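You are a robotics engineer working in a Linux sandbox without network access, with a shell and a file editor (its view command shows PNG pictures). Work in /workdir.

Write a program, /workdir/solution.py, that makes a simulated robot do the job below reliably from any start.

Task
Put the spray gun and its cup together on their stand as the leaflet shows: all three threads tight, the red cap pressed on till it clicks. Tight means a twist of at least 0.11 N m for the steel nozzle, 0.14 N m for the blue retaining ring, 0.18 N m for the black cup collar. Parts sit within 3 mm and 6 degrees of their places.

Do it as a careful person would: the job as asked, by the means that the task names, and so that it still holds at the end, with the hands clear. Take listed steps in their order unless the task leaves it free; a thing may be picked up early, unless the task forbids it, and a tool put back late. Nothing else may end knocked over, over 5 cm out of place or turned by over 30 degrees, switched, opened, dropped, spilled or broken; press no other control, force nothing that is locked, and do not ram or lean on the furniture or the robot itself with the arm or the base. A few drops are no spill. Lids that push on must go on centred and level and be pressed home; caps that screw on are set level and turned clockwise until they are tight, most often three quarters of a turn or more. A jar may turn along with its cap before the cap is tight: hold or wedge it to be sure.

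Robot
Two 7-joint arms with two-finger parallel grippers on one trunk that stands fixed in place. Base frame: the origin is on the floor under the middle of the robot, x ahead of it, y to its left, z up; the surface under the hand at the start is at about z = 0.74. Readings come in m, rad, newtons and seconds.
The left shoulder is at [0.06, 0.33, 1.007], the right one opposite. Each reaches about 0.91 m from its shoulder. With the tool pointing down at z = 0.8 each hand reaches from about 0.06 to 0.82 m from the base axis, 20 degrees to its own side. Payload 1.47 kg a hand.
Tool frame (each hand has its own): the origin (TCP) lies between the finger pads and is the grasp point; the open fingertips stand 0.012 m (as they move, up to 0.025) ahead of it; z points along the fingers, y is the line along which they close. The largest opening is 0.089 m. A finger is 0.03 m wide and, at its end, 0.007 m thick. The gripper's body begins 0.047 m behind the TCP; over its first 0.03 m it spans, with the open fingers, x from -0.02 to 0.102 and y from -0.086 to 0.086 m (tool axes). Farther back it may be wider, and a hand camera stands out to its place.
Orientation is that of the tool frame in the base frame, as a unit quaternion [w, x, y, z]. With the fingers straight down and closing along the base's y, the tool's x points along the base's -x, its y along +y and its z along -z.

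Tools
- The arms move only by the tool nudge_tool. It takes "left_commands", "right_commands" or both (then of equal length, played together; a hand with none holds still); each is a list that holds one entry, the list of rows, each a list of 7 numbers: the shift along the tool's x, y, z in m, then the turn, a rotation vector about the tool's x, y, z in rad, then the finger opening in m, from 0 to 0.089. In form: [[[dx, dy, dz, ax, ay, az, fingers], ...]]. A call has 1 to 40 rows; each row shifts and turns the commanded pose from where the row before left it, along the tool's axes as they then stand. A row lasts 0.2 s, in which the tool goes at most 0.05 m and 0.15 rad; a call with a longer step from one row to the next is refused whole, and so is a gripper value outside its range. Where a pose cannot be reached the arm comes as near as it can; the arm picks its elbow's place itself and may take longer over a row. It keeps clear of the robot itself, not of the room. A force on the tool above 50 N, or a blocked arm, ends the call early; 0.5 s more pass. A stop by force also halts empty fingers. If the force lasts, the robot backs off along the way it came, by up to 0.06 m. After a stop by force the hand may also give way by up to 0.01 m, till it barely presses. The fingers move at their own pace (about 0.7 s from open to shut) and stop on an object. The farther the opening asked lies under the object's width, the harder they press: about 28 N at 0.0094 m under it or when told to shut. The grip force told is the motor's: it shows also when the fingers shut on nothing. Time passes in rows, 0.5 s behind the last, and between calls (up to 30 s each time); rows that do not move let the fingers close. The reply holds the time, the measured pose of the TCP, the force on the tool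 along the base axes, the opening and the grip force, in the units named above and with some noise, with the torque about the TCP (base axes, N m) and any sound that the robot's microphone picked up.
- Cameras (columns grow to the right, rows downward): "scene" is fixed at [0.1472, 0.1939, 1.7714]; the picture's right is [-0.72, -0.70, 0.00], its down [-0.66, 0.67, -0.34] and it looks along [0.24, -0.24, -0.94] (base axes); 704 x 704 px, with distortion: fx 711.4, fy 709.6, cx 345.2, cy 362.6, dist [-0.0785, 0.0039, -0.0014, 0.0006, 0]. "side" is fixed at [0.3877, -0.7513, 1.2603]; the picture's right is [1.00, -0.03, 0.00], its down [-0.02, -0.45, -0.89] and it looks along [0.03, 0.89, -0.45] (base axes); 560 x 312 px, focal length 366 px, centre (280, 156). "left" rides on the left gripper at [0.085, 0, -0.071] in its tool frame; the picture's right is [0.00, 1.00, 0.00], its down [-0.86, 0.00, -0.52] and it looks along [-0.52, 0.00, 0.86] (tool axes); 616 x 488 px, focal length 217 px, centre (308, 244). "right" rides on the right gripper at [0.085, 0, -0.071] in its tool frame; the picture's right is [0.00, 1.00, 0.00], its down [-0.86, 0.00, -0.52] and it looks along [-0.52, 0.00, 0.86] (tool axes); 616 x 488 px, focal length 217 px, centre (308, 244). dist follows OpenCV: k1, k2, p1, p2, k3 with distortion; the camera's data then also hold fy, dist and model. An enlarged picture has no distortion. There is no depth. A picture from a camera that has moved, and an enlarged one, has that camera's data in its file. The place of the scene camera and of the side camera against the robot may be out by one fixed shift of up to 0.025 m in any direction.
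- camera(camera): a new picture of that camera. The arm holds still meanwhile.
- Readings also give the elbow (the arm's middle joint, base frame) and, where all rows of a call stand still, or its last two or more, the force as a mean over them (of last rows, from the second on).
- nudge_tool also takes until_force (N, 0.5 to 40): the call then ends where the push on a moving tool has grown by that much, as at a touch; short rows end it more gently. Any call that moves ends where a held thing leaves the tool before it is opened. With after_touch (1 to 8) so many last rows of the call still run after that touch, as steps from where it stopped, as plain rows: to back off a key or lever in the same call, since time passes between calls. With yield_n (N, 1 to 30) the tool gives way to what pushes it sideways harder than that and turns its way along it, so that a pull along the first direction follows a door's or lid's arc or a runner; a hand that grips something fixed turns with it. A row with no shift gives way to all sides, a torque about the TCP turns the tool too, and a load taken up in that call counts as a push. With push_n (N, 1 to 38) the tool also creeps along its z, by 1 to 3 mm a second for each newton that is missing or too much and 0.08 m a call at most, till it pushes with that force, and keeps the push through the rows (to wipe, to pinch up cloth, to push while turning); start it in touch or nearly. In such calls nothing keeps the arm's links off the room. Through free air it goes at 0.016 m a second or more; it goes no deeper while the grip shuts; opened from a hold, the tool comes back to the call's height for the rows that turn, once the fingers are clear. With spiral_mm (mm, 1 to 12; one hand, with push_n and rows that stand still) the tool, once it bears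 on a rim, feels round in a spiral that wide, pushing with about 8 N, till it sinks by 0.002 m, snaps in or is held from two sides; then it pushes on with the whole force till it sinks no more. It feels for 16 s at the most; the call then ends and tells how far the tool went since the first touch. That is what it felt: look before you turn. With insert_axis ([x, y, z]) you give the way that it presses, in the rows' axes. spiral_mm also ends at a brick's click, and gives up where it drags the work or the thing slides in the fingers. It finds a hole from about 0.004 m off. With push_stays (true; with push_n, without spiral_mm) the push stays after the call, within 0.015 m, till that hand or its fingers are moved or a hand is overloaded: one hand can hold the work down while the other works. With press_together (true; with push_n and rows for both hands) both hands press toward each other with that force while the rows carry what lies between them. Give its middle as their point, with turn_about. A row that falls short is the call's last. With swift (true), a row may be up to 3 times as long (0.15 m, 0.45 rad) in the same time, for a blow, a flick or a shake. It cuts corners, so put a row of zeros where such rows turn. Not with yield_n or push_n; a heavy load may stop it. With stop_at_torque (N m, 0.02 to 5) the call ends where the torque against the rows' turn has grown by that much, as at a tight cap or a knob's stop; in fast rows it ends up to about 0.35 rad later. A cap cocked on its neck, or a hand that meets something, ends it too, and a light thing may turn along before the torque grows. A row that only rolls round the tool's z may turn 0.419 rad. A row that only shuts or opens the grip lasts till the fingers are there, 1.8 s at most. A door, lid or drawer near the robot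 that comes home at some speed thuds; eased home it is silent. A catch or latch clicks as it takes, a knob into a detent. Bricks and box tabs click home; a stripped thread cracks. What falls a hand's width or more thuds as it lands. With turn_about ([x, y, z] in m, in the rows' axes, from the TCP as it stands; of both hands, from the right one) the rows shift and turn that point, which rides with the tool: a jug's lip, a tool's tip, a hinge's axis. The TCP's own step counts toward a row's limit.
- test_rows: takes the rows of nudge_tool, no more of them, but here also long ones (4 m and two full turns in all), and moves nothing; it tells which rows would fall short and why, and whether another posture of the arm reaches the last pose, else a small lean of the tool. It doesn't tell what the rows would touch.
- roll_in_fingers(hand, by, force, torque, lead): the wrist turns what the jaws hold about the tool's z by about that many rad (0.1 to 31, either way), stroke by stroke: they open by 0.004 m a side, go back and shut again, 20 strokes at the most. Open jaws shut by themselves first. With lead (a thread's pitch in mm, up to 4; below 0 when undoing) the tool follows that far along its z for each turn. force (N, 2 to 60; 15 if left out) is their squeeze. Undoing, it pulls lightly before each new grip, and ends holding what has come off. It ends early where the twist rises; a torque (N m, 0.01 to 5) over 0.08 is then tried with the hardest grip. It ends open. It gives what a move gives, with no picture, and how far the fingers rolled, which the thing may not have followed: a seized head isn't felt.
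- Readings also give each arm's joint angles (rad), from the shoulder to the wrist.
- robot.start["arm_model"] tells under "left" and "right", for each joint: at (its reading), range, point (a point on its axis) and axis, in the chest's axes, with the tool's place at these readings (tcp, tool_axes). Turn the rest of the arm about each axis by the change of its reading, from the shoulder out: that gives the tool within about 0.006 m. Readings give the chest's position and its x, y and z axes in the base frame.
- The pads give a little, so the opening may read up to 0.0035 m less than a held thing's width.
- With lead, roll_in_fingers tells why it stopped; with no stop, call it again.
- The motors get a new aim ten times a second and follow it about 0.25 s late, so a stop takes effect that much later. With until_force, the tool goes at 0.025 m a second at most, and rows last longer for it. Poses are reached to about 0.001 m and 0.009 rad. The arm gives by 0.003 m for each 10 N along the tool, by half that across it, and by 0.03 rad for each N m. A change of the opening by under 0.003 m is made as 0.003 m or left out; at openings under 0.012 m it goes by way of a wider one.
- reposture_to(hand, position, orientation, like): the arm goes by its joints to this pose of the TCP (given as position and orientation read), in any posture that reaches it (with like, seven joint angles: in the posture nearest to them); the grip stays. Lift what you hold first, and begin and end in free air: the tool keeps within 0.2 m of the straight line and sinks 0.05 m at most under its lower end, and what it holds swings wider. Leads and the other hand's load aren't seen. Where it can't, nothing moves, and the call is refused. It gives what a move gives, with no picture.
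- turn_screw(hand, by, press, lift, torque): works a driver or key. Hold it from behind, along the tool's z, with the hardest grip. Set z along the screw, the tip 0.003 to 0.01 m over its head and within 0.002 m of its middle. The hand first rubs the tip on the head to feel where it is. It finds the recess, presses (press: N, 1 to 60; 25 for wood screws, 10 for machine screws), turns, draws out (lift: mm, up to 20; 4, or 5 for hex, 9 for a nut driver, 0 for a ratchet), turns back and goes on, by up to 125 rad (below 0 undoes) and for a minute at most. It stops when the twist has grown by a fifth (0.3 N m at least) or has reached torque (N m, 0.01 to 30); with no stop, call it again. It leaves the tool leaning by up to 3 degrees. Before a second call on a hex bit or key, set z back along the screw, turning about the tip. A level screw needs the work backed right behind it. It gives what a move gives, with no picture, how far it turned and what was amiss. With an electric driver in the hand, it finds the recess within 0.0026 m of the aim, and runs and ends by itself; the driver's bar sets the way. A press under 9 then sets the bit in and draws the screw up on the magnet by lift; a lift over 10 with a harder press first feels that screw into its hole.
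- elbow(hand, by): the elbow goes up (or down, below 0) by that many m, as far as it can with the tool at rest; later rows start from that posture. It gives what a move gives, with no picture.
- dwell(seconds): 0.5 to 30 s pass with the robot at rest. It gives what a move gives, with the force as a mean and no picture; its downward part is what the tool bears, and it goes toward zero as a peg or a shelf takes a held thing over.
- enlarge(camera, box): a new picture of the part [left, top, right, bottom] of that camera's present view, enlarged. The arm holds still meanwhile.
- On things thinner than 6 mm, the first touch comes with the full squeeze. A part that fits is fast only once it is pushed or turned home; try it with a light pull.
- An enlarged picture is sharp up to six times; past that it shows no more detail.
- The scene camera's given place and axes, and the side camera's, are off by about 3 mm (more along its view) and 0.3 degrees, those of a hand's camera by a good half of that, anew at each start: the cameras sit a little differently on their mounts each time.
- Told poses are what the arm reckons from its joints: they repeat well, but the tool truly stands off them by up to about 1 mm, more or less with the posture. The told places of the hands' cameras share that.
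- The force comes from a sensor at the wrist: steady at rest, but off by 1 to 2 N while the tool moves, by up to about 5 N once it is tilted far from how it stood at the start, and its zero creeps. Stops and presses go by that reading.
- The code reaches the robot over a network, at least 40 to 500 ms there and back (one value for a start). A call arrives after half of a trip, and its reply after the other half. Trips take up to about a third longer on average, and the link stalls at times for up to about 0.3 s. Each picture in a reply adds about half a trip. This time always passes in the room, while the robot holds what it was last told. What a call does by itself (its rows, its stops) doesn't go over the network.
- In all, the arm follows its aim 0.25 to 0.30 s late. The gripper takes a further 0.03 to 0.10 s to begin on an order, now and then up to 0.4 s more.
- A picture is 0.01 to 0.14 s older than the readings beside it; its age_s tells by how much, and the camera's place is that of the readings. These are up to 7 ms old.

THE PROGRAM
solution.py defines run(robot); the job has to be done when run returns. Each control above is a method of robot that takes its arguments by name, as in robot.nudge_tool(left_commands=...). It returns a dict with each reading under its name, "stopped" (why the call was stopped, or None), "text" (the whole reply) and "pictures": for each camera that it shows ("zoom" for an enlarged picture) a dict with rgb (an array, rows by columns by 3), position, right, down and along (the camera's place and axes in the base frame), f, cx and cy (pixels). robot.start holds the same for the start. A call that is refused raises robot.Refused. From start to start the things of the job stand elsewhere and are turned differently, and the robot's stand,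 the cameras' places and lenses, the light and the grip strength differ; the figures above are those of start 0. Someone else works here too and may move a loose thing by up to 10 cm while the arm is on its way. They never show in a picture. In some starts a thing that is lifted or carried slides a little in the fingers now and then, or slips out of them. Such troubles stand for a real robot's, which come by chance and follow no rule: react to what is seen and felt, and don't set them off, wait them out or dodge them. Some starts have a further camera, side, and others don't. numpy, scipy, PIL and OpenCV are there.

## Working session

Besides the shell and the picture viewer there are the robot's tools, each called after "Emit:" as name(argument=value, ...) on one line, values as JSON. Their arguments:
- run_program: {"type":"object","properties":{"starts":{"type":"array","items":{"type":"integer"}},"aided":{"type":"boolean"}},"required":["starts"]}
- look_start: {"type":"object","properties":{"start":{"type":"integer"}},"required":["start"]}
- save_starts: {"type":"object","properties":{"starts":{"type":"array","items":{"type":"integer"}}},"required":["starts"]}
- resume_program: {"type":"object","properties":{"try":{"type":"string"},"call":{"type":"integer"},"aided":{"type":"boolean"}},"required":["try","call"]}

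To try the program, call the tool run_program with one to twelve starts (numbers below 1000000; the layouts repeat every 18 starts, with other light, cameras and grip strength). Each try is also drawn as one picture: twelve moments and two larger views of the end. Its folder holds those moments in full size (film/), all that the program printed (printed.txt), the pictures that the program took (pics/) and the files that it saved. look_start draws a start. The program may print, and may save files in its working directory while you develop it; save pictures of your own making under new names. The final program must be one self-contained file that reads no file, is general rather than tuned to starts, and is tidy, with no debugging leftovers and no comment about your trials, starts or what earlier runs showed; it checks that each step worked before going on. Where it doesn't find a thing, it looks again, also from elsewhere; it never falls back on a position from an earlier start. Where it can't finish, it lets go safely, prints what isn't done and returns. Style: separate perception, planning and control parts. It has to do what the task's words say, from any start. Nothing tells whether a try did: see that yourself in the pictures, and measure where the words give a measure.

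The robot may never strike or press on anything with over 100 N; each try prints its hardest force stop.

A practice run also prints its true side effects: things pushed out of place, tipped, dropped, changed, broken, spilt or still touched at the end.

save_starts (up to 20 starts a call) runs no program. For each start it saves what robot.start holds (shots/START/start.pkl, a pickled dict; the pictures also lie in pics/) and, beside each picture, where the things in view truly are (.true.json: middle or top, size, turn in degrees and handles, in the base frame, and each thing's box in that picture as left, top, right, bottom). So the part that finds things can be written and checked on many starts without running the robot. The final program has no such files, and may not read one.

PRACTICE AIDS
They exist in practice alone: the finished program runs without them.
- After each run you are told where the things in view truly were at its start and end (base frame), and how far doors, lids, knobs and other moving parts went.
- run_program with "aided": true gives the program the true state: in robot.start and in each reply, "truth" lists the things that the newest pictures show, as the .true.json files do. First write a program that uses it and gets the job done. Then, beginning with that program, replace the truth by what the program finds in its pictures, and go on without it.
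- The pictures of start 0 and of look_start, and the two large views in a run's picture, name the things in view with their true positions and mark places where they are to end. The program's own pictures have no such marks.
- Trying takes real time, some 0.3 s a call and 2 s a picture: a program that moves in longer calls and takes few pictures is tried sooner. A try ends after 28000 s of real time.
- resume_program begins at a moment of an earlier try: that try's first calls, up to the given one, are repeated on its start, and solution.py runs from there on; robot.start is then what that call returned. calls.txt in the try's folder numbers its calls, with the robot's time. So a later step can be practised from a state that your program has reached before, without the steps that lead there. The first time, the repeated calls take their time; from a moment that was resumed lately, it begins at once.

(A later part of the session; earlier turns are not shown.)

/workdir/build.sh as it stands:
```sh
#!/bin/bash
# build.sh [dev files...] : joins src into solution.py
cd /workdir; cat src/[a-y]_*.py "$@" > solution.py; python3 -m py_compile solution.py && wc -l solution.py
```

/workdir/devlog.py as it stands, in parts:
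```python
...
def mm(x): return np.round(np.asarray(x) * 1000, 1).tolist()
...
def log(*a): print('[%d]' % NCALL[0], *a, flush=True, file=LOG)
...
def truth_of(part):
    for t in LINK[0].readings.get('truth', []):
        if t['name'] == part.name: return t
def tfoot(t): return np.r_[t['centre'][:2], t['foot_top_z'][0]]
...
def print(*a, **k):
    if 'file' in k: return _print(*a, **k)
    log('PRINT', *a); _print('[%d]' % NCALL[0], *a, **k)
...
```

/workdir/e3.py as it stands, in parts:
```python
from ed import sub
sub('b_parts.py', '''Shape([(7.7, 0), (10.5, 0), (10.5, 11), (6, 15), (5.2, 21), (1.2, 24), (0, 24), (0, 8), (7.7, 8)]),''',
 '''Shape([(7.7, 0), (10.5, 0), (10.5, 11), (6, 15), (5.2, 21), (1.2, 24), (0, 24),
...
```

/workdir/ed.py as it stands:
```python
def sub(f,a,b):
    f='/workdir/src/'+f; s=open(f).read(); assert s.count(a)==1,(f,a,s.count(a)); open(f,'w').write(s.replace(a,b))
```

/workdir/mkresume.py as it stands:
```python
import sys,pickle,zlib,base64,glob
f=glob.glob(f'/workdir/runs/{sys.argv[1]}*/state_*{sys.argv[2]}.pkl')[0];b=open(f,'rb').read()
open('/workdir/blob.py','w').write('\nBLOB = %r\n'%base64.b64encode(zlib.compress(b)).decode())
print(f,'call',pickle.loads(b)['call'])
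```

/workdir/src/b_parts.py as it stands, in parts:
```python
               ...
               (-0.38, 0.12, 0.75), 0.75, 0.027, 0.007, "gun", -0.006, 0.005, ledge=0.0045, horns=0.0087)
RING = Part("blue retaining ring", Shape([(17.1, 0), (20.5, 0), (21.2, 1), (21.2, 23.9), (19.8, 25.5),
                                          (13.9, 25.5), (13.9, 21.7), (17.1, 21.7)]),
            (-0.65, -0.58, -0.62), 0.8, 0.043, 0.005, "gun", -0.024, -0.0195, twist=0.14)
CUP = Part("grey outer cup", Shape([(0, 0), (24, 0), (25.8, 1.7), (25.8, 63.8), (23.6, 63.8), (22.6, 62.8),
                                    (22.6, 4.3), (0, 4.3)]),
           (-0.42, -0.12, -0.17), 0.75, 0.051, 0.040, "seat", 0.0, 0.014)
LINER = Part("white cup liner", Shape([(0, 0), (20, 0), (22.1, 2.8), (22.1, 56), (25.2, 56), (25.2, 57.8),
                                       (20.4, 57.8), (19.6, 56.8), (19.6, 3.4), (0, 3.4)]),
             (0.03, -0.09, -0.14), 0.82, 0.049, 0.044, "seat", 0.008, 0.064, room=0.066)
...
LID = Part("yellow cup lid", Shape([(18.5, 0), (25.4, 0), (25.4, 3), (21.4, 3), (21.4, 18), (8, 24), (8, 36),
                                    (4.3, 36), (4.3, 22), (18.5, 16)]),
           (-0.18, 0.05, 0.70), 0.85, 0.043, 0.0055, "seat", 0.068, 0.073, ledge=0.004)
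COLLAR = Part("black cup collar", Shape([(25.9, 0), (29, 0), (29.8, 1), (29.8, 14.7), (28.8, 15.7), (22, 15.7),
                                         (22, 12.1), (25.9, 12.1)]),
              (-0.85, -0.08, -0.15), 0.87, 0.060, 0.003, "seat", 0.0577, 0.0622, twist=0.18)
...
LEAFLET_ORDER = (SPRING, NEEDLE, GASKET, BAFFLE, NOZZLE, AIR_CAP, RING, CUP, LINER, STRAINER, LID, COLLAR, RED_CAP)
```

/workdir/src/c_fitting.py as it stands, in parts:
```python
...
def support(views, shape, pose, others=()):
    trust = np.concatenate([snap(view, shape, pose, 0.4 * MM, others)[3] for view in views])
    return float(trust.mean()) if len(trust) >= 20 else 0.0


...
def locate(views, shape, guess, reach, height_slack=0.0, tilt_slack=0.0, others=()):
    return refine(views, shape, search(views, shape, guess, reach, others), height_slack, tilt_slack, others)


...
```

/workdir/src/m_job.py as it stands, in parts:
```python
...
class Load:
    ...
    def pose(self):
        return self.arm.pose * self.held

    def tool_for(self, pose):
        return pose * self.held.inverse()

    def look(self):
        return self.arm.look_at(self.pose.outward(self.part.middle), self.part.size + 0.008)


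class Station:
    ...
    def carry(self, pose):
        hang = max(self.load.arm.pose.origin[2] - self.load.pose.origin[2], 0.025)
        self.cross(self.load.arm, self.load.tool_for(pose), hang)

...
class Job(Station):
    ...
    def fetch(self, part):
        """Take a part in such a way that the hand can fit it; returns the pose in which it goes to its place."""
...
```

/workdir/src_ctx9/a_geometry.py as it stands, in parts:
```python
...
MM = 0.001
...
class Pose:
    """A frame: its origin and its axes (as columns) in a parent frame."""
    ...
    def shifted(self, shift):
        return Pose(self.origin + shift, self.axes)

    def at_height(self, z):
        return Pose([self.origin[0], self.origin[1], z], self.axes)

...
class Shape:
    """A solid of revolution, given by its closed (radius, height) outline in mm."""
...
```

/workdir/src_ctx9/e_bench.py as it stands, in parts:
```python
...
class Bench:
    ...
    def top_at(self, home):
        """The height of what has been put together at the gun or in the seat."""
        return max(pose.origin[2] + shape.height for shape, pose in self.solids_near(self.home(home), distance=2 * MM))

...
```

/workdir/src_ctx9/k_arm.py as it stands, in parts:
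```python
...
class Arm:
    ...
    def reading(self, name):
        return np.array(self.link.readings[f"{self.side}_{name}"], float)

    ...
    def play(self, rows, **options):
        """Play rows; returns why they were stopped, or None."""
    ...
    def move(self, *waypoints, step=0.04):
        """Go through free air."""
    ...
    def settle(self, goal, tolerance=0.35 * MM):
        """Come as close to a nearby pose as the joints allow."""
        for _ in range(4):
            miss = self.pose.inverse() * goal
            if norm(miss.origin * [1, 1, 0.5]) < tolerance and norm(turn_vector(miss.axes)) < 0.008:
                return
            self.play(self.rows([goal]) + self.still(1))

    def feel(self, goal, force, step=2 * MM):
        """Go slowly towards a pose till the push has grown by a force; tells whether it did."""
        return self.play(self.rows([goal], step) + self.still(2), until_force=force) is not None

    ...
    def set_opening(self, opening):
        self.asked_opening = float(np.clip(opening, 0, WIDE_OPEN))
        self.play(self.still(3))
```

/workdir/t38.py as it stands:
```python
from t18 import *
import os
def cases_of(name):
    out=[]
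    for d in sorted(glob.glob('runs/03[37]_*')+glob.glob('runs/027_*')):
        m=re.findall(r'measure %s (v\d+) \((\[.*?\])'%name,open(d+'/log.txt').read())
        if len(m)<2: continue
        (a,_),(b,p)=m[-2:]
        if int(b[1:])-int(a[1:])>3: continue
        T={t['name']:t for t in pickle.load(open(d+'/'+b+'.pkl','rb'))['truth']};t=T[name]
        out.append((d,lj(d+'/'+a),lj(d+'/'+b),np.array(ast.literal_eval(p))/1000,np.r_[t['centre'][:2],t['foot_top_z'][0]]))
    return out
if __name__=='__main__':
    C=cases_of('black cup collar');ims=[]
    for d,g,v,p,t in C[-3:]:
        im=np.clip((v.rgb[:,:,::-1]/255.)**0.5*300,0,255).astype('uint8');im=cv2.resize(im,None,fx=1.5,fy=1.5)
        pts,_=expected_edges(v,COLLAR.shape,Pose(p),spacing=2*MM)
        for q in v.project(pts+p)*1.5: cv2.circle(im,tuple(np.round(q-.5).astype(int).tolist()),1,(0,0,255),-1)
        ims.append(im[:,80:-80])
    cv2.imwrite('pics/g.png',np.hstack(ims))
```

View /workdir/pics/g.png

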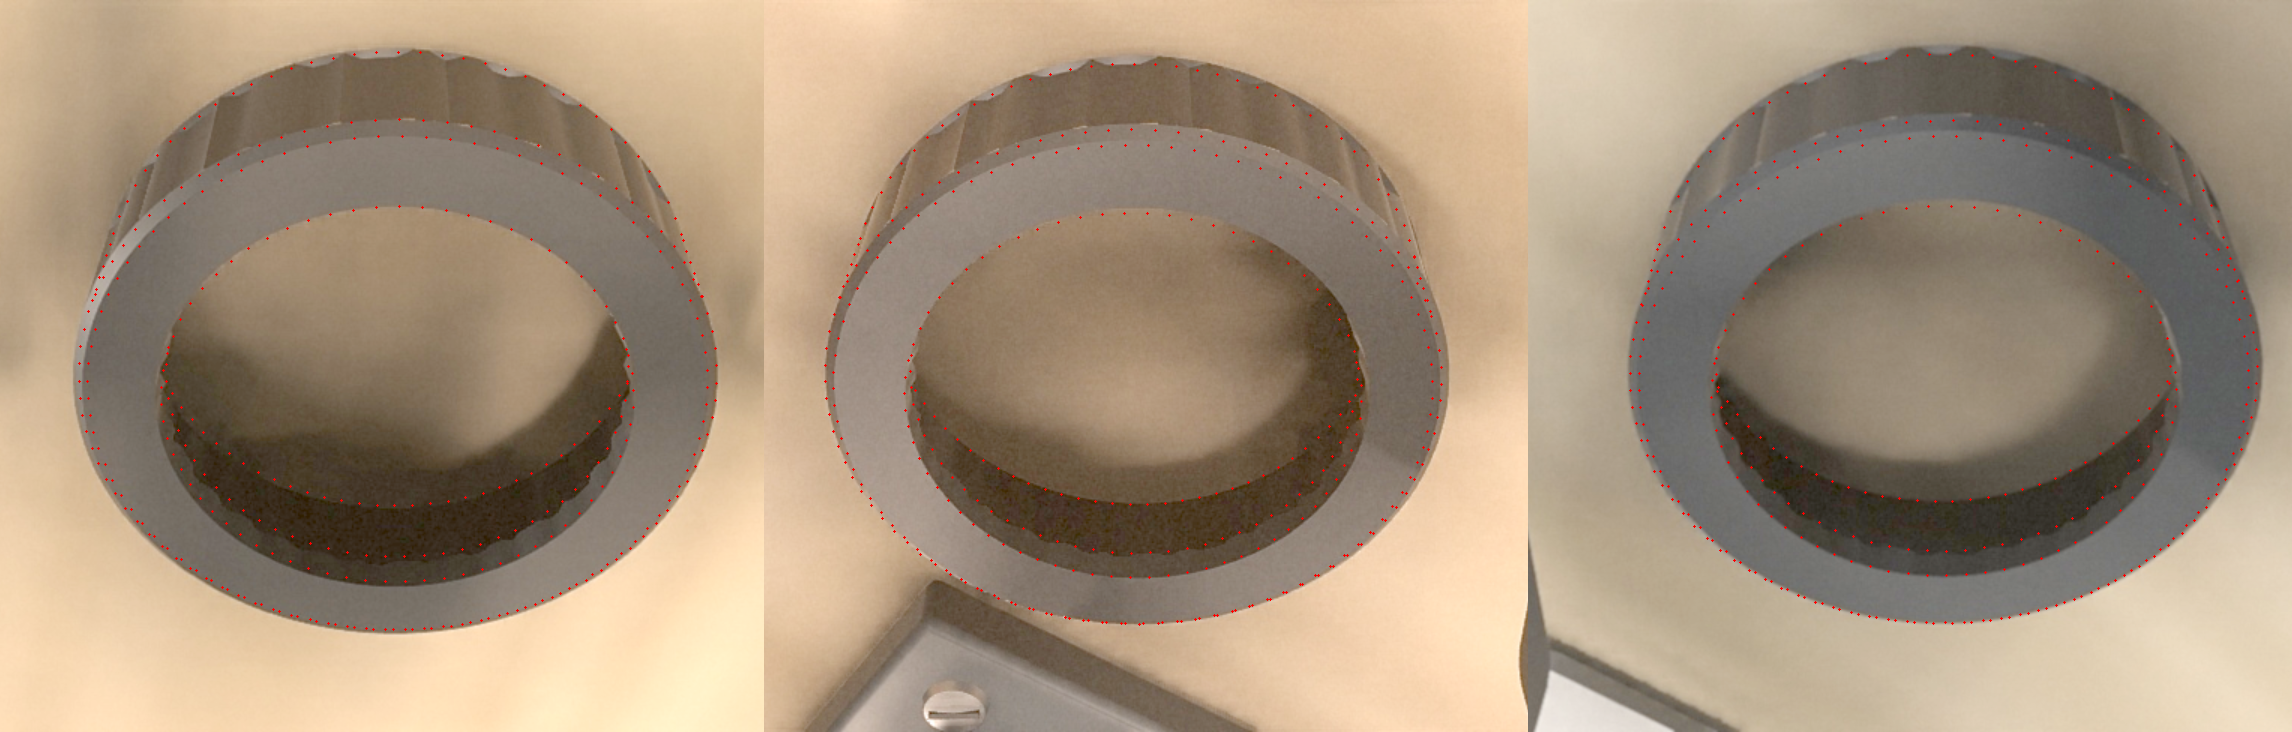

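```bash
cd /workdir; cat > t39.py <<'EOF'
from t38 import *
import sys
M={
'collar':('black cup collar',lambda a,b,c,d,e,f,g,h,i,j:[(a,0),(b,0),(c,d),(c,e),(f,g),(h,g),(h,i),(a,i)],[25.9,29.3,30.1,1,15,29.1,16,22.3,12.3,0][:9]+[0]),
'ring':('blue retaining ring',lambda a,b,c,d,e,f,g,h,i:[(a,0),(b,0),(c,d),(c,e),(f,g),(h,g),(h,i),(a,i)],[17.1,20.5,21.4,1,24.2,20,25.8,14,21.9]),
'cup':('grey outer cup',lambda a,b,c,d,e,f,g:[(0,0),(a,0),(b,c),(b,d),(e,d),(f,g),(f,4.3),(0,4.3)],[24,25.8,1.7,63.8,23.6,22.6,62.8]),
'liner':('white cup liner',lambda a,b,c,d,e,f,g,h,i:[(0,0),(a,0),(b,c),(b,d),(e,d),(e,f),(g,f),(h,i),(h,3.4),(0,3.4)],[20,22.1,2.8,56,25.2,57.8,20.4,19.6,56.8]),
}
def evaluate(C,outline):
    S=Shape(outline);R=[]
    for d,g,v,p,t in C:
        f=locate([v],S,Pose(p),2*MM)
        R.append([f.support,*(1000*v.tool.axes.T@(t-f.pose.origin))[:2]])
    return np.array(R)
def say(n,R): print(n,'sup %.3f x %.2f sd %.2f y %.2f sd %.2f'%(R[:,0].mean(),R[:,1].mean(),R[:,1].std(),R[:,2].mean(),R[:,2].std()),flush=True)
for key in sys.argv[1:]:
    name,f,x=M[key];x=np.array(x,float);C=cases_of(name);part=[p for p in LEAFLET_ORDER if p.name==name][0]
    say(key+' old',evaluate(C,part.shape.outline/MM));say('start',evaluate(C,f(*x)))
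    sub=C[::2];S=Shape(f(*x));poses=[locate([v],S,Pose(p),2*MM).pose for d,g,v,p,t in sub]
    def sc(x):
        S=Shape(f(*x));return np.mean([support([c[2]],S,P) for c,P in zip(sub,poses)])
    for step in (.3,.3,.15,.15):
        best=sc(x)
        for i in range(len(x)):
            for s in (step,-step):
                y=x.copy();y[i]+=s;b=sc(y)
                if b>best+.001: x,best=y,b;break
        S=Shape(f(*x));poses=[locate([c[2]],S,P,2*MM).pose for c,P in zip(sub,poses)]
        print(np.round(x,2).tolist(),'%.3f'%best,flush=True)
    say('new',evaluate(C,f(*x)))
EOF
(time python3 t39.py collar cup > o1.txt 2>&1) & (python3 t39.py ring liner > o2.txt 2>&1); wait; cat o1.txt o2.txt
```

```text
collar old sup 0.563 x 0.72 sd 0.61 y 0.08 sd 0.64
start sup 0.784 x 0.22 sd 0.82 y 0.05 sd 0.56
[26.2, 29.6, 30.1, 1.0, 15.0, 29.1, 16.0, 22.3, 12.6, 0.0] 0.791
[26.5, 29.9, 30.1, 1.0, 15.0, 29.1, 16.0, 22.3, 12.6, 0.0] 0.803
[26.5, 29.9, 30.1, 1.0, 15.0, 29.25, 16.15, 22.3, 12.6, 0.0] 0.808
[26.5, 29.9, 30.1, 1.0, 15.15, 29.25, 16.15, 22.3, 12.6, 0.0] 0.806
new sup 0.817 x 0.08 sd 0.62 y 0.06 sd 0.58
cup old sup 0.580 x 0.00 sd 0.66 y -0.24 sd 0.61
start sup 0.580 x 0.00 sd 0.66 y -0.24 sd 0.61
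[24.0, 25.8, 1.4, 64.1, 23.6, 22.9, 62.8] 0.647
[24.0, 25.8, 1.1, 64.1, 23.6, 22.9, 62.8] 0.715
[24.0, 25.95, 1.1, 64.1, 23.75, 22.9, 62.8] 0.752
[24.0, 25.95, 1.1, 64.1, 23.75, 22.9, 62.8] 0.761
new sup 0.753 x -0.09 sd 0.67 y -0.19 sd 0.65
ring old sup 0.683 x 0.16 sd 0.63 y 0.03 sd 0.46
start sup 0.898 x -0.11 sd 0.58 y 0.02 sd 0.38
[17.1, 20.5, 21.4, 1.0, 24.2, 20.0, 25.8, 14.0, 21.9] 0.894
[17.1, 20.5, 21.4, 1.0, 24.2, 20.0, 25.8, 14.0, 22.2] 0.895
[17.25, 20.5, 21.4, 1.0, 24.2, 20.0, 25.8, 14.0, 22.2] 0.896
[17.25, 20.5, 21.4, 1.0, 24.2, 20.0, 25.8, 14.0, 22.2] 0.896
new sup 0.901 x -0.12 sd 0.58 y 0.02 sd 0.38
liner old sup 0.544 x -0.15 sd 0.40 y -0.06 sd 0.59
start sup 0.544 x -0.15 sd 0.40 y -0.06 sd 0.59
[20.0, 22.4, 3.1, 55.7, 25.5, 58.1, 20.4, 19.9, 57.1] 0.617
[20.0, 22.4, 3.1, 56.0, 25.5, 58.1, 20.7, 19.9, 56.8] 0.812
[20.0, 22.4, 3.1, 56.0, 25.5, 58.1, 20.55, 19.9, 56.8] 0.828
[20.0, 22.4, 2.95, 56.0, 25.5, 58.1, 20.55, 19.9, 56.8] 0.830
new sup 0.824 x -0.10 sd 0.43 y -0.01 sd 0.53
real	1m52.084s
user	1m44.661s
sys	0m1.224s
```

```bash
cd /workdir; cat > t40.py <<'EOF'
import sys
args=sys.argv[1:];sys.argv=sys.argv[:1]
from t39 import *
for key in args:
    part=globals()[key];C=cases_of(part.name);O=np.round(part.shape.outline/MM,2)
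    say(key+' old',evaluate(C,O))
    groups=[(k,O[:,k]==u) for k in (0,1) for u in np.unique(O[:,k]) if u!=0]
    sub=C[::2];poses=[Pose(c[3]) for c in sub];x=O.copy()
    def sc(x):
        S=Shape(x);return np.mean([support([c[2]],S,P) for c,P in zip(sub,poses)])
    for step in (.3,.2,.1):
        S=Shape(x);poses=[locate([c[2]],S,P,2*MM).pose for c,P in zip(sub,poses)];best=sc(x)
        for k,m in groups:
            for s in (step,-step):
                y=x.copy();y[m,k]+=s;b=sc(y)
                if b>best+.004: x,best=y,b;break
    print([tuple(r) for r in np.round(x,1).tolist()]);say('new',evaluate(C,x))
EOF
(python3 t40.py NOZZLE AIR_CAP BAFFLE NEEDLE SPRING > o1.txt 2>&1) & (python3 t40.py LID RED_CAP STRAINER GASKET > o2.txt 2>&1); wait; cat o1.txt o2.txt
```

```text
NOZZLE old sup 0.790 x -0.03 sd 0.47 y -0.14 sd 0.44
[(7.7, 0.0), (10.5, 0.0), (10.5, 11.0), (6.0, 15.0), (5.2, 21.0), (1.2, 24.0), (0.0, 24.0), (0.0, 8.0), (7.7, 8.0)]
new sup 0.790 x -0.03 sd 0.47 y -0.14 sd 0.44
AIR_CAP old sup 0.756 x -0.19 sd 0.50 y 0.02 sd 0.43
[(11.2, 0.0), (15.4, 0.0), (15.4, 4.0), (13.5, 4.0), (13.5, 23.7), (11.0, 28.0), (1.8, 28.0), (1.8, 22.0), (11.2, 22.0)]
new sup 0.761 x -0.19 sd 0.50 y 0.02 sd 0.43
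BAFFLE old sup 0.771 x 0.09 sd 0.52 y 0.04 sd 0.51
[(7.8, 1.0), (14.9, 1.0), (14.9, 8.8), (14.8, 8.8), (7.8, 8.8)]
new sup 0.891 x -0.28 sd 0.52 y 0.04 sd 0.52
NEEDLE old sup 0.749 x -0.07 sd 0.45 y 0.10 sd 0.49
[(0.0, 0.0), (4.6, 0.0), (4.6, 33.0), (2.0, 35.0), (2.0, 54.0), (0.7, 59.0), (0.0, 59.0)]
new sup 0.754 x -0.07 sd 0.45 y 0.11 sd 0.49
SPRING old sup 0.796 x -0.63 sd 2.16 y -0.04 sd 0.47
[(3.2, 0.0), (4.3, 0.0), (4.3, 24.0), (3.2, 24.0)]
new sup 0.817 x -0.74 sd 2.08 y -0.01 sd 0.47
LID old sup 0.856 x 0.08 sd 0.66 y 0.10 sd 0.39
[(18.5, 0.0), (25.4, 0.0), (25.4, 3.0), (21.4, 3.0), (21.4, 18.0), (8.0, 24.0), (8.0, 36.0), (4.3, 36.0), (4.3, 22.0), (18.5, 16.0)]
new sup 0.856 x 0.08 sd 0.66 y 0.10 sd 0.39
RED_CAP old sup 0.885 x 0.29 sd 0.52 y -0.00 sd 0.46
[(8.5, 0.0), (10.9, 0.0), (10.9, 14.5), (9.5, 16.5), (0.0, 16.5), (0.0, 13.0), (8.5, 13.0)]
new sup 0.885 x 0.29 sd 0.52 y -0.00 sd 0.46
STRAINER old sup 0.830 x 0.04 sd 0.51 y -0.02 sd 0.48
[(16.5, 0.0), (19.2, 0.0), (19.2, 6.0), (25.4, 6.0), (25.4, 8.0), (18.0, 8.0), (18.0, 12.0), (17.0, 13.0), (16.0, 13.0), (16.0, 7.0), (6.0, 7.0), (6.0, 21.0), (5.0, 22.0), (0.0, 22.0), (0.0, 6.0), (16.5, 6.0)]
new sup 0.830 x 0.04 sd 0.51 y -0.02 sd 0.48
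GASKET old sup 0.913 x -0.14 sd 0.52 y 0.02 sd 0.58
[(7.9, 0.6), (15.2, 0.6), (15.2, 2.1), (7.9, 2.1)]
new sup 0.918 x 0.07 sd 0.52 y 0.02 sd 0.58
```

```bash
cd /workdir; cat > e5.py <<'EOF'
from ed import sub
sub('b_parts.py', '''Shape([(17.1, 0), (20.5, 0), (21.2, 1), (21.2, 23.9), (19.8, 25.5),
                                          (13.9, 25.5), (13.9, 21.7), (17.1, 21.7)]),''',
'''Shape([(17.2, 0), (20.5, 0), (21.4, 1), (21.4, 24.2), (20, 25.8),
                                          (14, 25.8), (14, 22.2), (17.2, 22.2)]),''')
sub('b_parts.py', '''Shape([(0, 0), (24, 0), (25.8, 1.7), (25.8, 63.8), (23.6, 63.8), (22.6, 62.8),
                                    (22.6, 4.3), (0, 4.3)]),''', '''Shape([(0, 0), (24, 0), (26, 1.1), (26, 64.1), (23.8, 64.1), (22.9, 62.8),
                                    (22.9, 4.3), (0, 4.3)]),''')
sub('b_parts.py', '''Shape([(0, 0), (20, 0), (22.1, 2.8), (22.1, 56), (25.2, 56), (25.2, 57.8),
                                       (20.4, 57.8), (19.6, 56.8), (19.6, 3.4), (0, 3.4)]),''', '''Shape([(0, 0), (20, 0), (22.4, 3), (22.4, 56), (25.5, 56), (25.5, 58.1),
                                       (20.6, 58.1), (19.9, 56.8), (19.9, 3.4), (0, 3.4)]),''')
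sub('b_parts.py', '''Shape([(25.9, 0), (29, 0), (29.8, 1), (29.8, 14.7), (28.8, 15.7), (22, 15.7),
                                         (22, 12.1), (25.9, 12.1)]),''', '''Shape([(26.5, 0), (29.8, 0), (30.1, 1), (30.1, 15.1), (29.2, 16.1), (22.3, 16.1),
                                         (22.3, 12.6), (26.5, 12.6)]),''')
EOF
cat t18.py | head -60; ./build.sh; (python3 t18.py 037_start165 037_start170 037_start174 037_start178 > o1.txt 2>&1); python3 e5.py; ./build.sh; python3 t18.py 037_start165 037_start170 037_start174 037_start178 > o2.txt 2>&1; cut -c1-260 o1.txt | head -30; echo; cut -c1-260 o2.txt | head -30; grep -c "PRINT Try" runs/037*/log.txt
```

```text
# offline survey + plan test on logged runs: t18.py RUN...
from dv import *
from t17 import tiles,truths
from truth import truth
import time,re,ast,os
def setup(run,first=None):
    log=open(f'runs/{run}/log.txt').read()
    cal=[ast.literal_eval(m) for m in re.findall(r'calibrate (\(.*\))',log)][:2]
    ks=sorted(int(os.path.basename(f)[1:-4]) for f in glob.glob(f'runs/{run}/v*.jpg'))
    firsts=[k for k in ks if all(k+i in ks for i in range(8)) and k-1 not in ks]
    first=firsts[0] if first is None else firsts[first]
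    O=[Overview(tiles(run,first)),Overview(tiles(run,first+4))]
    if first==firsts[0]:
        for o,c in zip(O,cal): o.camera=o.corrected(np.array(c[0])/1000)
    gun,seat=np.mean([c[1] for c in cal],0)/1000
    B=Bench(Pose(gun*[1,1,0],turn(UP*np.arctan2(*(seat-gun)[1::-1]))))
    return O,B,truths(run,first),firsts
def tf(t): return np.r_[t['centre'][:2],t['foot_top_z'][0]]
if __name__=='__main__':
  for run in sys.argv[1:]:
    O,B,T,_=setup(run);s=int(run.split('start')[1])%18
    T={**truth(s),**T}
    st=pickle.load(open(f'shots/{s}/start.pkl','rb'))
    R=[Reach(h,st['arm_model'][h],st['chest position']) for h in('left','right')]
    t=time.time();B.survey(O,LEAFLET_ORDER)
    print(run,'L',s,'survey',round(time.time()-t),[(p.name,np.round(1000*(B.loose[p].origin-tf(T[p.name]))) if p in B.loose else None) for p in LEAFLET_ORDER if p not in B.loose or norm(B.loose[p].origin-tf(T[p.name]))>0.005],len(B.sheets),B.block is not None)
    out=[];t=time.time()
    for p in LEAFLET_ORDER: B.loose[p]=Pose(tf(T[p.name]))
    for p in LEAFLET_ORDER:
        f=B.loose[p].origin;ob=B.obstacles(p);g=plan_grasp(p,f,B.home(p.home),ob,R,[3.1,3.1])
        out.append(p.name.split()[-1][:4]+(' NONE' if g is None else ' %s l%d a%d c%d'%(g.reach.side[0],np.degrees(g.lean)+.5,g.aside*1000,min(99,1000*g.room(f,nearby(ob,f,f[2] + (g.tips - .002 if g.tips < 0 else .002)))))))
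        del B.loose[p];B.fitted.append(p)
    print('  ',' | '.join(out),round(time.time()-t),flush=True)
2188 solution.py
2188 solution.py
037_start165 L 3 survey 14 [] 1 True
   spri l l0 a0 c30 | need r l0 a0 c4 | gask r l0 a0 c5 | ring r l0 a0 c30 | nozz r l0 a0 c30 | cap r l7 a0 c15 | ring r l7 a0 c19 | cup l l0 a0 c41 | line l l0 a0 c91 | stra l l0 a0 c73 | lid r l0 a0 c32 | coll l l7 a0 c21 | cap r l0 a0 c23 3
037_start170 L 8 survey 13 [] 2 True
   spri l l0 a0 c17 | need l l0 a0 c4 | gask r l0 a0 c6 | ring r l0 a0 c21 | nozz r l0 a0 c19 | cap r l0 a0 c53 | ring r l0 a0 c19 | cup l l0 a0 c30 | line l l0 a0 c99 | stra l l0 a0 c81 | lid r l0 a0 c24 | coll l l0 a0 c29 | cap r l0 a-5 c3 6
037_start174 L 12 survey 11 [] 1 True
   spri r l0 a0 c24 | need l l0 a0 c4 | gask r l0 a0 c4 | ring r l0 a0 c46 | nozz r l0 a0 c20 | cap r l0 a0 c44 | ring r l0 a0 c38 | cup l l0 a0 c40 | line l l0 a0 c56 | stra l l0 a0 c53 | lid l l0 a0 c25 | coll l l0 a0 c12 | cap r l0 a0 c21 3
037_start178 L 16 survey 13 [] 1 True
   spri l l0 a5 c11 | need l l0 a0 c4 | gask l l0 a0 c5 | ring r l0 a0 c21 | nozz r l0 a0 c29 | cap r l0 a0 c63 | ring r l0 a0 c20 | cup l l0 a0 c38 | line l l0 a0 c36 | stra l l0 a0 c94 | lid l l0 a0 c48 | coll l l7 a0 c17 | cap r l0 a0 c10 5

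037_start165 L 3 survey 13 [] 1 True
   spri l l0 a0 c30 | need r l0 a0 c4 | gask r l0 a0 c5 | ring r l0 a0 c30 | nozz r l0 a0 c30 | cap r l7 a0 c15 | ring r l7 a0 c19 | cup l l0 a0 c41 | line l l0 a0 c90 | stra l l0 a0 c73 | lid r l0 a0 c32 | coll l l7 a0 c21 | cap r l0 a0 c23 3
037_start170 L 8 survey 13 [] 2 True
   spri l l0 a0 c17 | need l l0 a0 c4 | gask r l0 a0 c6 | ring r l0 a0 c21 | nozz r l0 a0 c19 | cap r l0 a0 c53 | ring r l0 a0 c19 | cup l l0 a0 c30 | line l l0 a0 c99 | stra l l0 a0 c80 | lid r l0 a0 c24 | coll l l0 a0 c29 | cap r l0 a-5 c3 7
037_start174 L 12 survey 12 [] 1 True
   spri r l0 a0 c24 | need l l0 a0 c4 | gask r l0 a0 c4 | ring r l0 a0 c46 | nozz r l0 a0 c20 | cap r l0 a0 c44 | ring r l0 a0 c38 | cup l l0 a0 c40 | line l l0 a0 c56 | stra l l0 a0 c53 | lid l l0 a0 c24 | coll l l0 a0 c12 | cap r l0 a0 c21 3
037_start178 L 16 survey 13 [] 1 True
   spri l l0 a5 c11 | need l l0 a0 c4 | gask l l0 a0 c5 | ring r l0 a0 c21 | nozz r l0 a0 c29 | cap r l0 a0 c63 | ring r l0 a0 c20 | cup l l0 a0 c38 | line l l0 a0 c36 | stra l l0 a0 c94 | lid l l0 a0 c48 | coll l l7 a0 c17 | cap r l0 a0 c10 6
runs/037_start165/log.txt:0
runs/037_start166/log.txt:0
runs/037_start170/log.txt:0
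runs/037_start171/log.txt:1
runs/037_start173/log.txt:0
runs/037_start174/log.txt:1
runs/037_start175/log.txt:0
runs/037_start176/log.txt:1
runs/037_start177/log.txt:1
runs/037_start178/log.txt:1
runs/037_start179/log.txt:1
runs/037_start182/log.txt:0
```

```bash
cd /workdir; cat > ex17.py <<'EOF'

def experiment(job):
    place = job.fetch(COLLAR); load = job.load; arm = load.arm
    home = job.homes[arm]['seat']; top = job.bench.top_at('seat')
    def state(tag):
        v = load.look(); log('   ', tag, v.name, 'hand', mm(load.pose.origin - home), 'F', arm.reading('contact_force'), [(p.name[-6:], mm(tfoot(t) - home), t['tilt']) for p in (COLLAR, LID) for t in [truth_of(p)] if t])
    def rows(count, opening, advance=0.0, angle=0.0):
        return [[0, 0, advance / count, 0, 0, angle / count, opening]] * count
    shut, clear = COLLAR.width - 0.007, COLLAR.width + 0.008
    job.carry(place.at_height(top + 0.010))
    for off in [(0, 0), (1.5, 0), (-1.5, 0), (0, 1.5), (2.3, 0), (-2.3, 0), (0, -2.3), (1.6, 1.6), (3.2, 0), (-3.2, 0)]:
        log('offset', off)
        p = place.shifted(arm.pose.axes @ np.r_[off, 0] * MM)
        arm.settle(load.tool_for(p.at_height(top + 0.004)))
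        touched = arm.feel(load.tool_for(p.at_height(home[2] + COLLAR.entry - 0.003)), 5)
        state('touch %s' % touched)
        arm.set_opening(clear)
        arm.settle(load.tool_for(place.at_height(home[2] + COLLAR.entry)))
        state('open')
        for k in range(2):
            arm.play(rows(5, clear, angle=1.6) + rows(1, clear) + rows(1, shut) + rows(1, shut, 0.002) + rows(6, shut, angle=-1.6) + rows(1, shut, -0.002) + rows(1, shut) + rows(1, clear))
            state('stroke')
            if truth_of(COLLAR)['tilt'] == 0 and tfoot(truth_of(COLLAR))[2] - home[2] < 0.064: break
        arm.set_opening(shut)
        arm.move(load.tool_for(place.at_height(top + 0.010)))
        state('lifted')
        if tfoot(truth_of(LID))[2] - home[2] > 0.072: break
EOF
python3 mkresume.py 037_start173 cup_collar; ./build.sh blob.py devlog.py ex17.py
```

```text
/workdir/runs/037_start173/state_cup_collar.pkl call 304
2370 solution.py
```

Emit:
resume_program(try="037_start173", call=304, aided=true)

```text
start 173: the program ran to its end; ended at 763 s after 32 calls; force stops 0; side effects: sg collar is still touched; picture: runs/040_start173/film.png
truly, at the start (base frame, m): needle spring middle [0.556, 0.106, 0.76], turned 121.0 degrees; paint needle middle [0.472, -0.029, 0.775], turned -85.0 degrees; white gasket middle [0.477, -0.084, 0.757], turned -85.0 degrees; black baffle ring middle [0.558, -0.16, 0.744], turned -136.0 degrees; brass air cap middle [0.492, -0.229, 0.758], turned -14.0 degrees; grey outer cup middle [0.661, 0.365, 0.772], turned 173.0 degrees; white cup liner middle [0.621, 0.251, 0.769], turned 76.0 degrees; green strainer middle [0.379, -0.06, 0.751], turned 32.0 degrees; yellow cup lid middle [0.397, 0.168, 0.758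], turned -155.0 degrees; steel nozzle middle [0.658, -0.078, 0.752], turned 80.0 degrees; blue retaining ring middle [0.486, -0.163, 0.753], turned 58.0 degrees; black cup collar middle [0.674, 0.082, 0.748], turned 142.0 degrees; red spout cap middle [0.47, 0.117, 0.748], turned 96.0 degrees; parts block middle [0.472, -0.034, 0.748], turned -85.0 degrees; white mailer right inner wall middle [0.487, 0.519, 0.741], turned to 0.0 degrees (shut 90.0, open 0.0)
truly, at the end (base frame, m): needle spring middle [0.57, 0.055, 0.826], turned 165.0 degrees; paint needle middle [0.57, 0.055, 0.867], turned -85.0 degrees; white gasket middle [0.57, 0.055, 0.867], turned -73.0 degrees; black baffle ring middle [0.57, 0.055, 0.873], turned -114.0 degrees; brass air cap middle [0.57, 0.055, 0.896], turned 89.0 degrees; grey outer cup middle [0.57, 0.16, 0.833], turned -53.0 degrees; white cup liner middle [0.57, 0.16, 0.838], turned 150.0 degrees; green strainer middle [0.57, 0.161, 0.872], turned 155.0 degrees; yellow cup lid middle [0.57, 0.16, 0.887], turned -56.0 degrees; steel nozzle middle [0.57, 0.055, 0.89], turned 83.0 degrees; blue retaining ring middle [0.57, 0.055, 0.873], turned 70.0 degrees; black cup collar middle [0.57, 0.16, 0.871], turned -32.0 degrees; red spout cap middle [0.47, 0.117, 0.748], turned 96.0 degrees; parts block middle [0.472, -0.034, 0.748], turned -85.0 degrees; spray gun leaflet middle [0.854, -0.03, 0.873], turned -90.0 degrees; orange brush box middle [0.635, 0.475, 0.748], turned -6.0 degrees
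truly, parts that move: white mailer right inner wall turns from 90 (shut) to 0 (open) degrees: 0 at the start, 0 to 0 on the way, 0 at the end; white mailer right front ear turns from 90 (shut) to 0 (open) degrees: -0 at the start, -0 to -0 on the way, -0 at the end; white mailer right wall top turns from 90 (shut) to 0 (open) degrees: 0 at the start, 0 to 0 on the way, 0 at the end; white mailer right lid wing turns from 90 (shut) to 0 (open) degrees: 0 at the start, 0 to 0 on the way, 0 at the end
```

```bash
cd /workdir; cut -c1-200 runs/040_start173/log.txt
```

```text
[304] plan black cup collar [673.5, 80.6, 740.0] left roll 2.0 lean 0 aside 0 room 19 t 712.8
[308]   measure black cup collar v308 ([673.6, 80.5, 740.0], 'shift', [0.1, -0.1, 0.0], 0.88) true ([0.4, 1.5, 0.0], 0)
[310]   measure black cup collar v310 ([673.9, 80.8, 740.0], 'shift', [0.3, 0.3, 0.0], 0.89) true ([0.1, 1.2, 0.0], 0)
[319] offset (0, 0)
[325]     touch True v325 hand [0.8, -0.3, 69.0] F [-0.1  0.1 -0.1] [('collar', [2.0, 0.5, 65.0], 7), ('up lid', [2.0, 0.5, 68.0], 0)]
[331]     open v331 hand [-0.3, -0.2, 61.7] F [-0.4  0.1  0.1] [('collar', [1.0, 0.5, 62.0], 0), ('up lid', [1.0, 0.5, 68.0], 0)]
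[333]     stroke v333 hand [0.4, -0.2, 61.4] F [0.  0.1 0. ] [('collar', [1.0, 0.5, 62.0], 0), ('up lid', [2.0, 0.5, 68.0], 0)]
[336]     lifted v336 hand [-0.2, -0.1, 114.4] F [ 0.  -0.2 -0.7] [('collar', [1.0, 0.5, 115.0], 0), ('up lid', [1.0, 0.5, 121.0], 0)]
```

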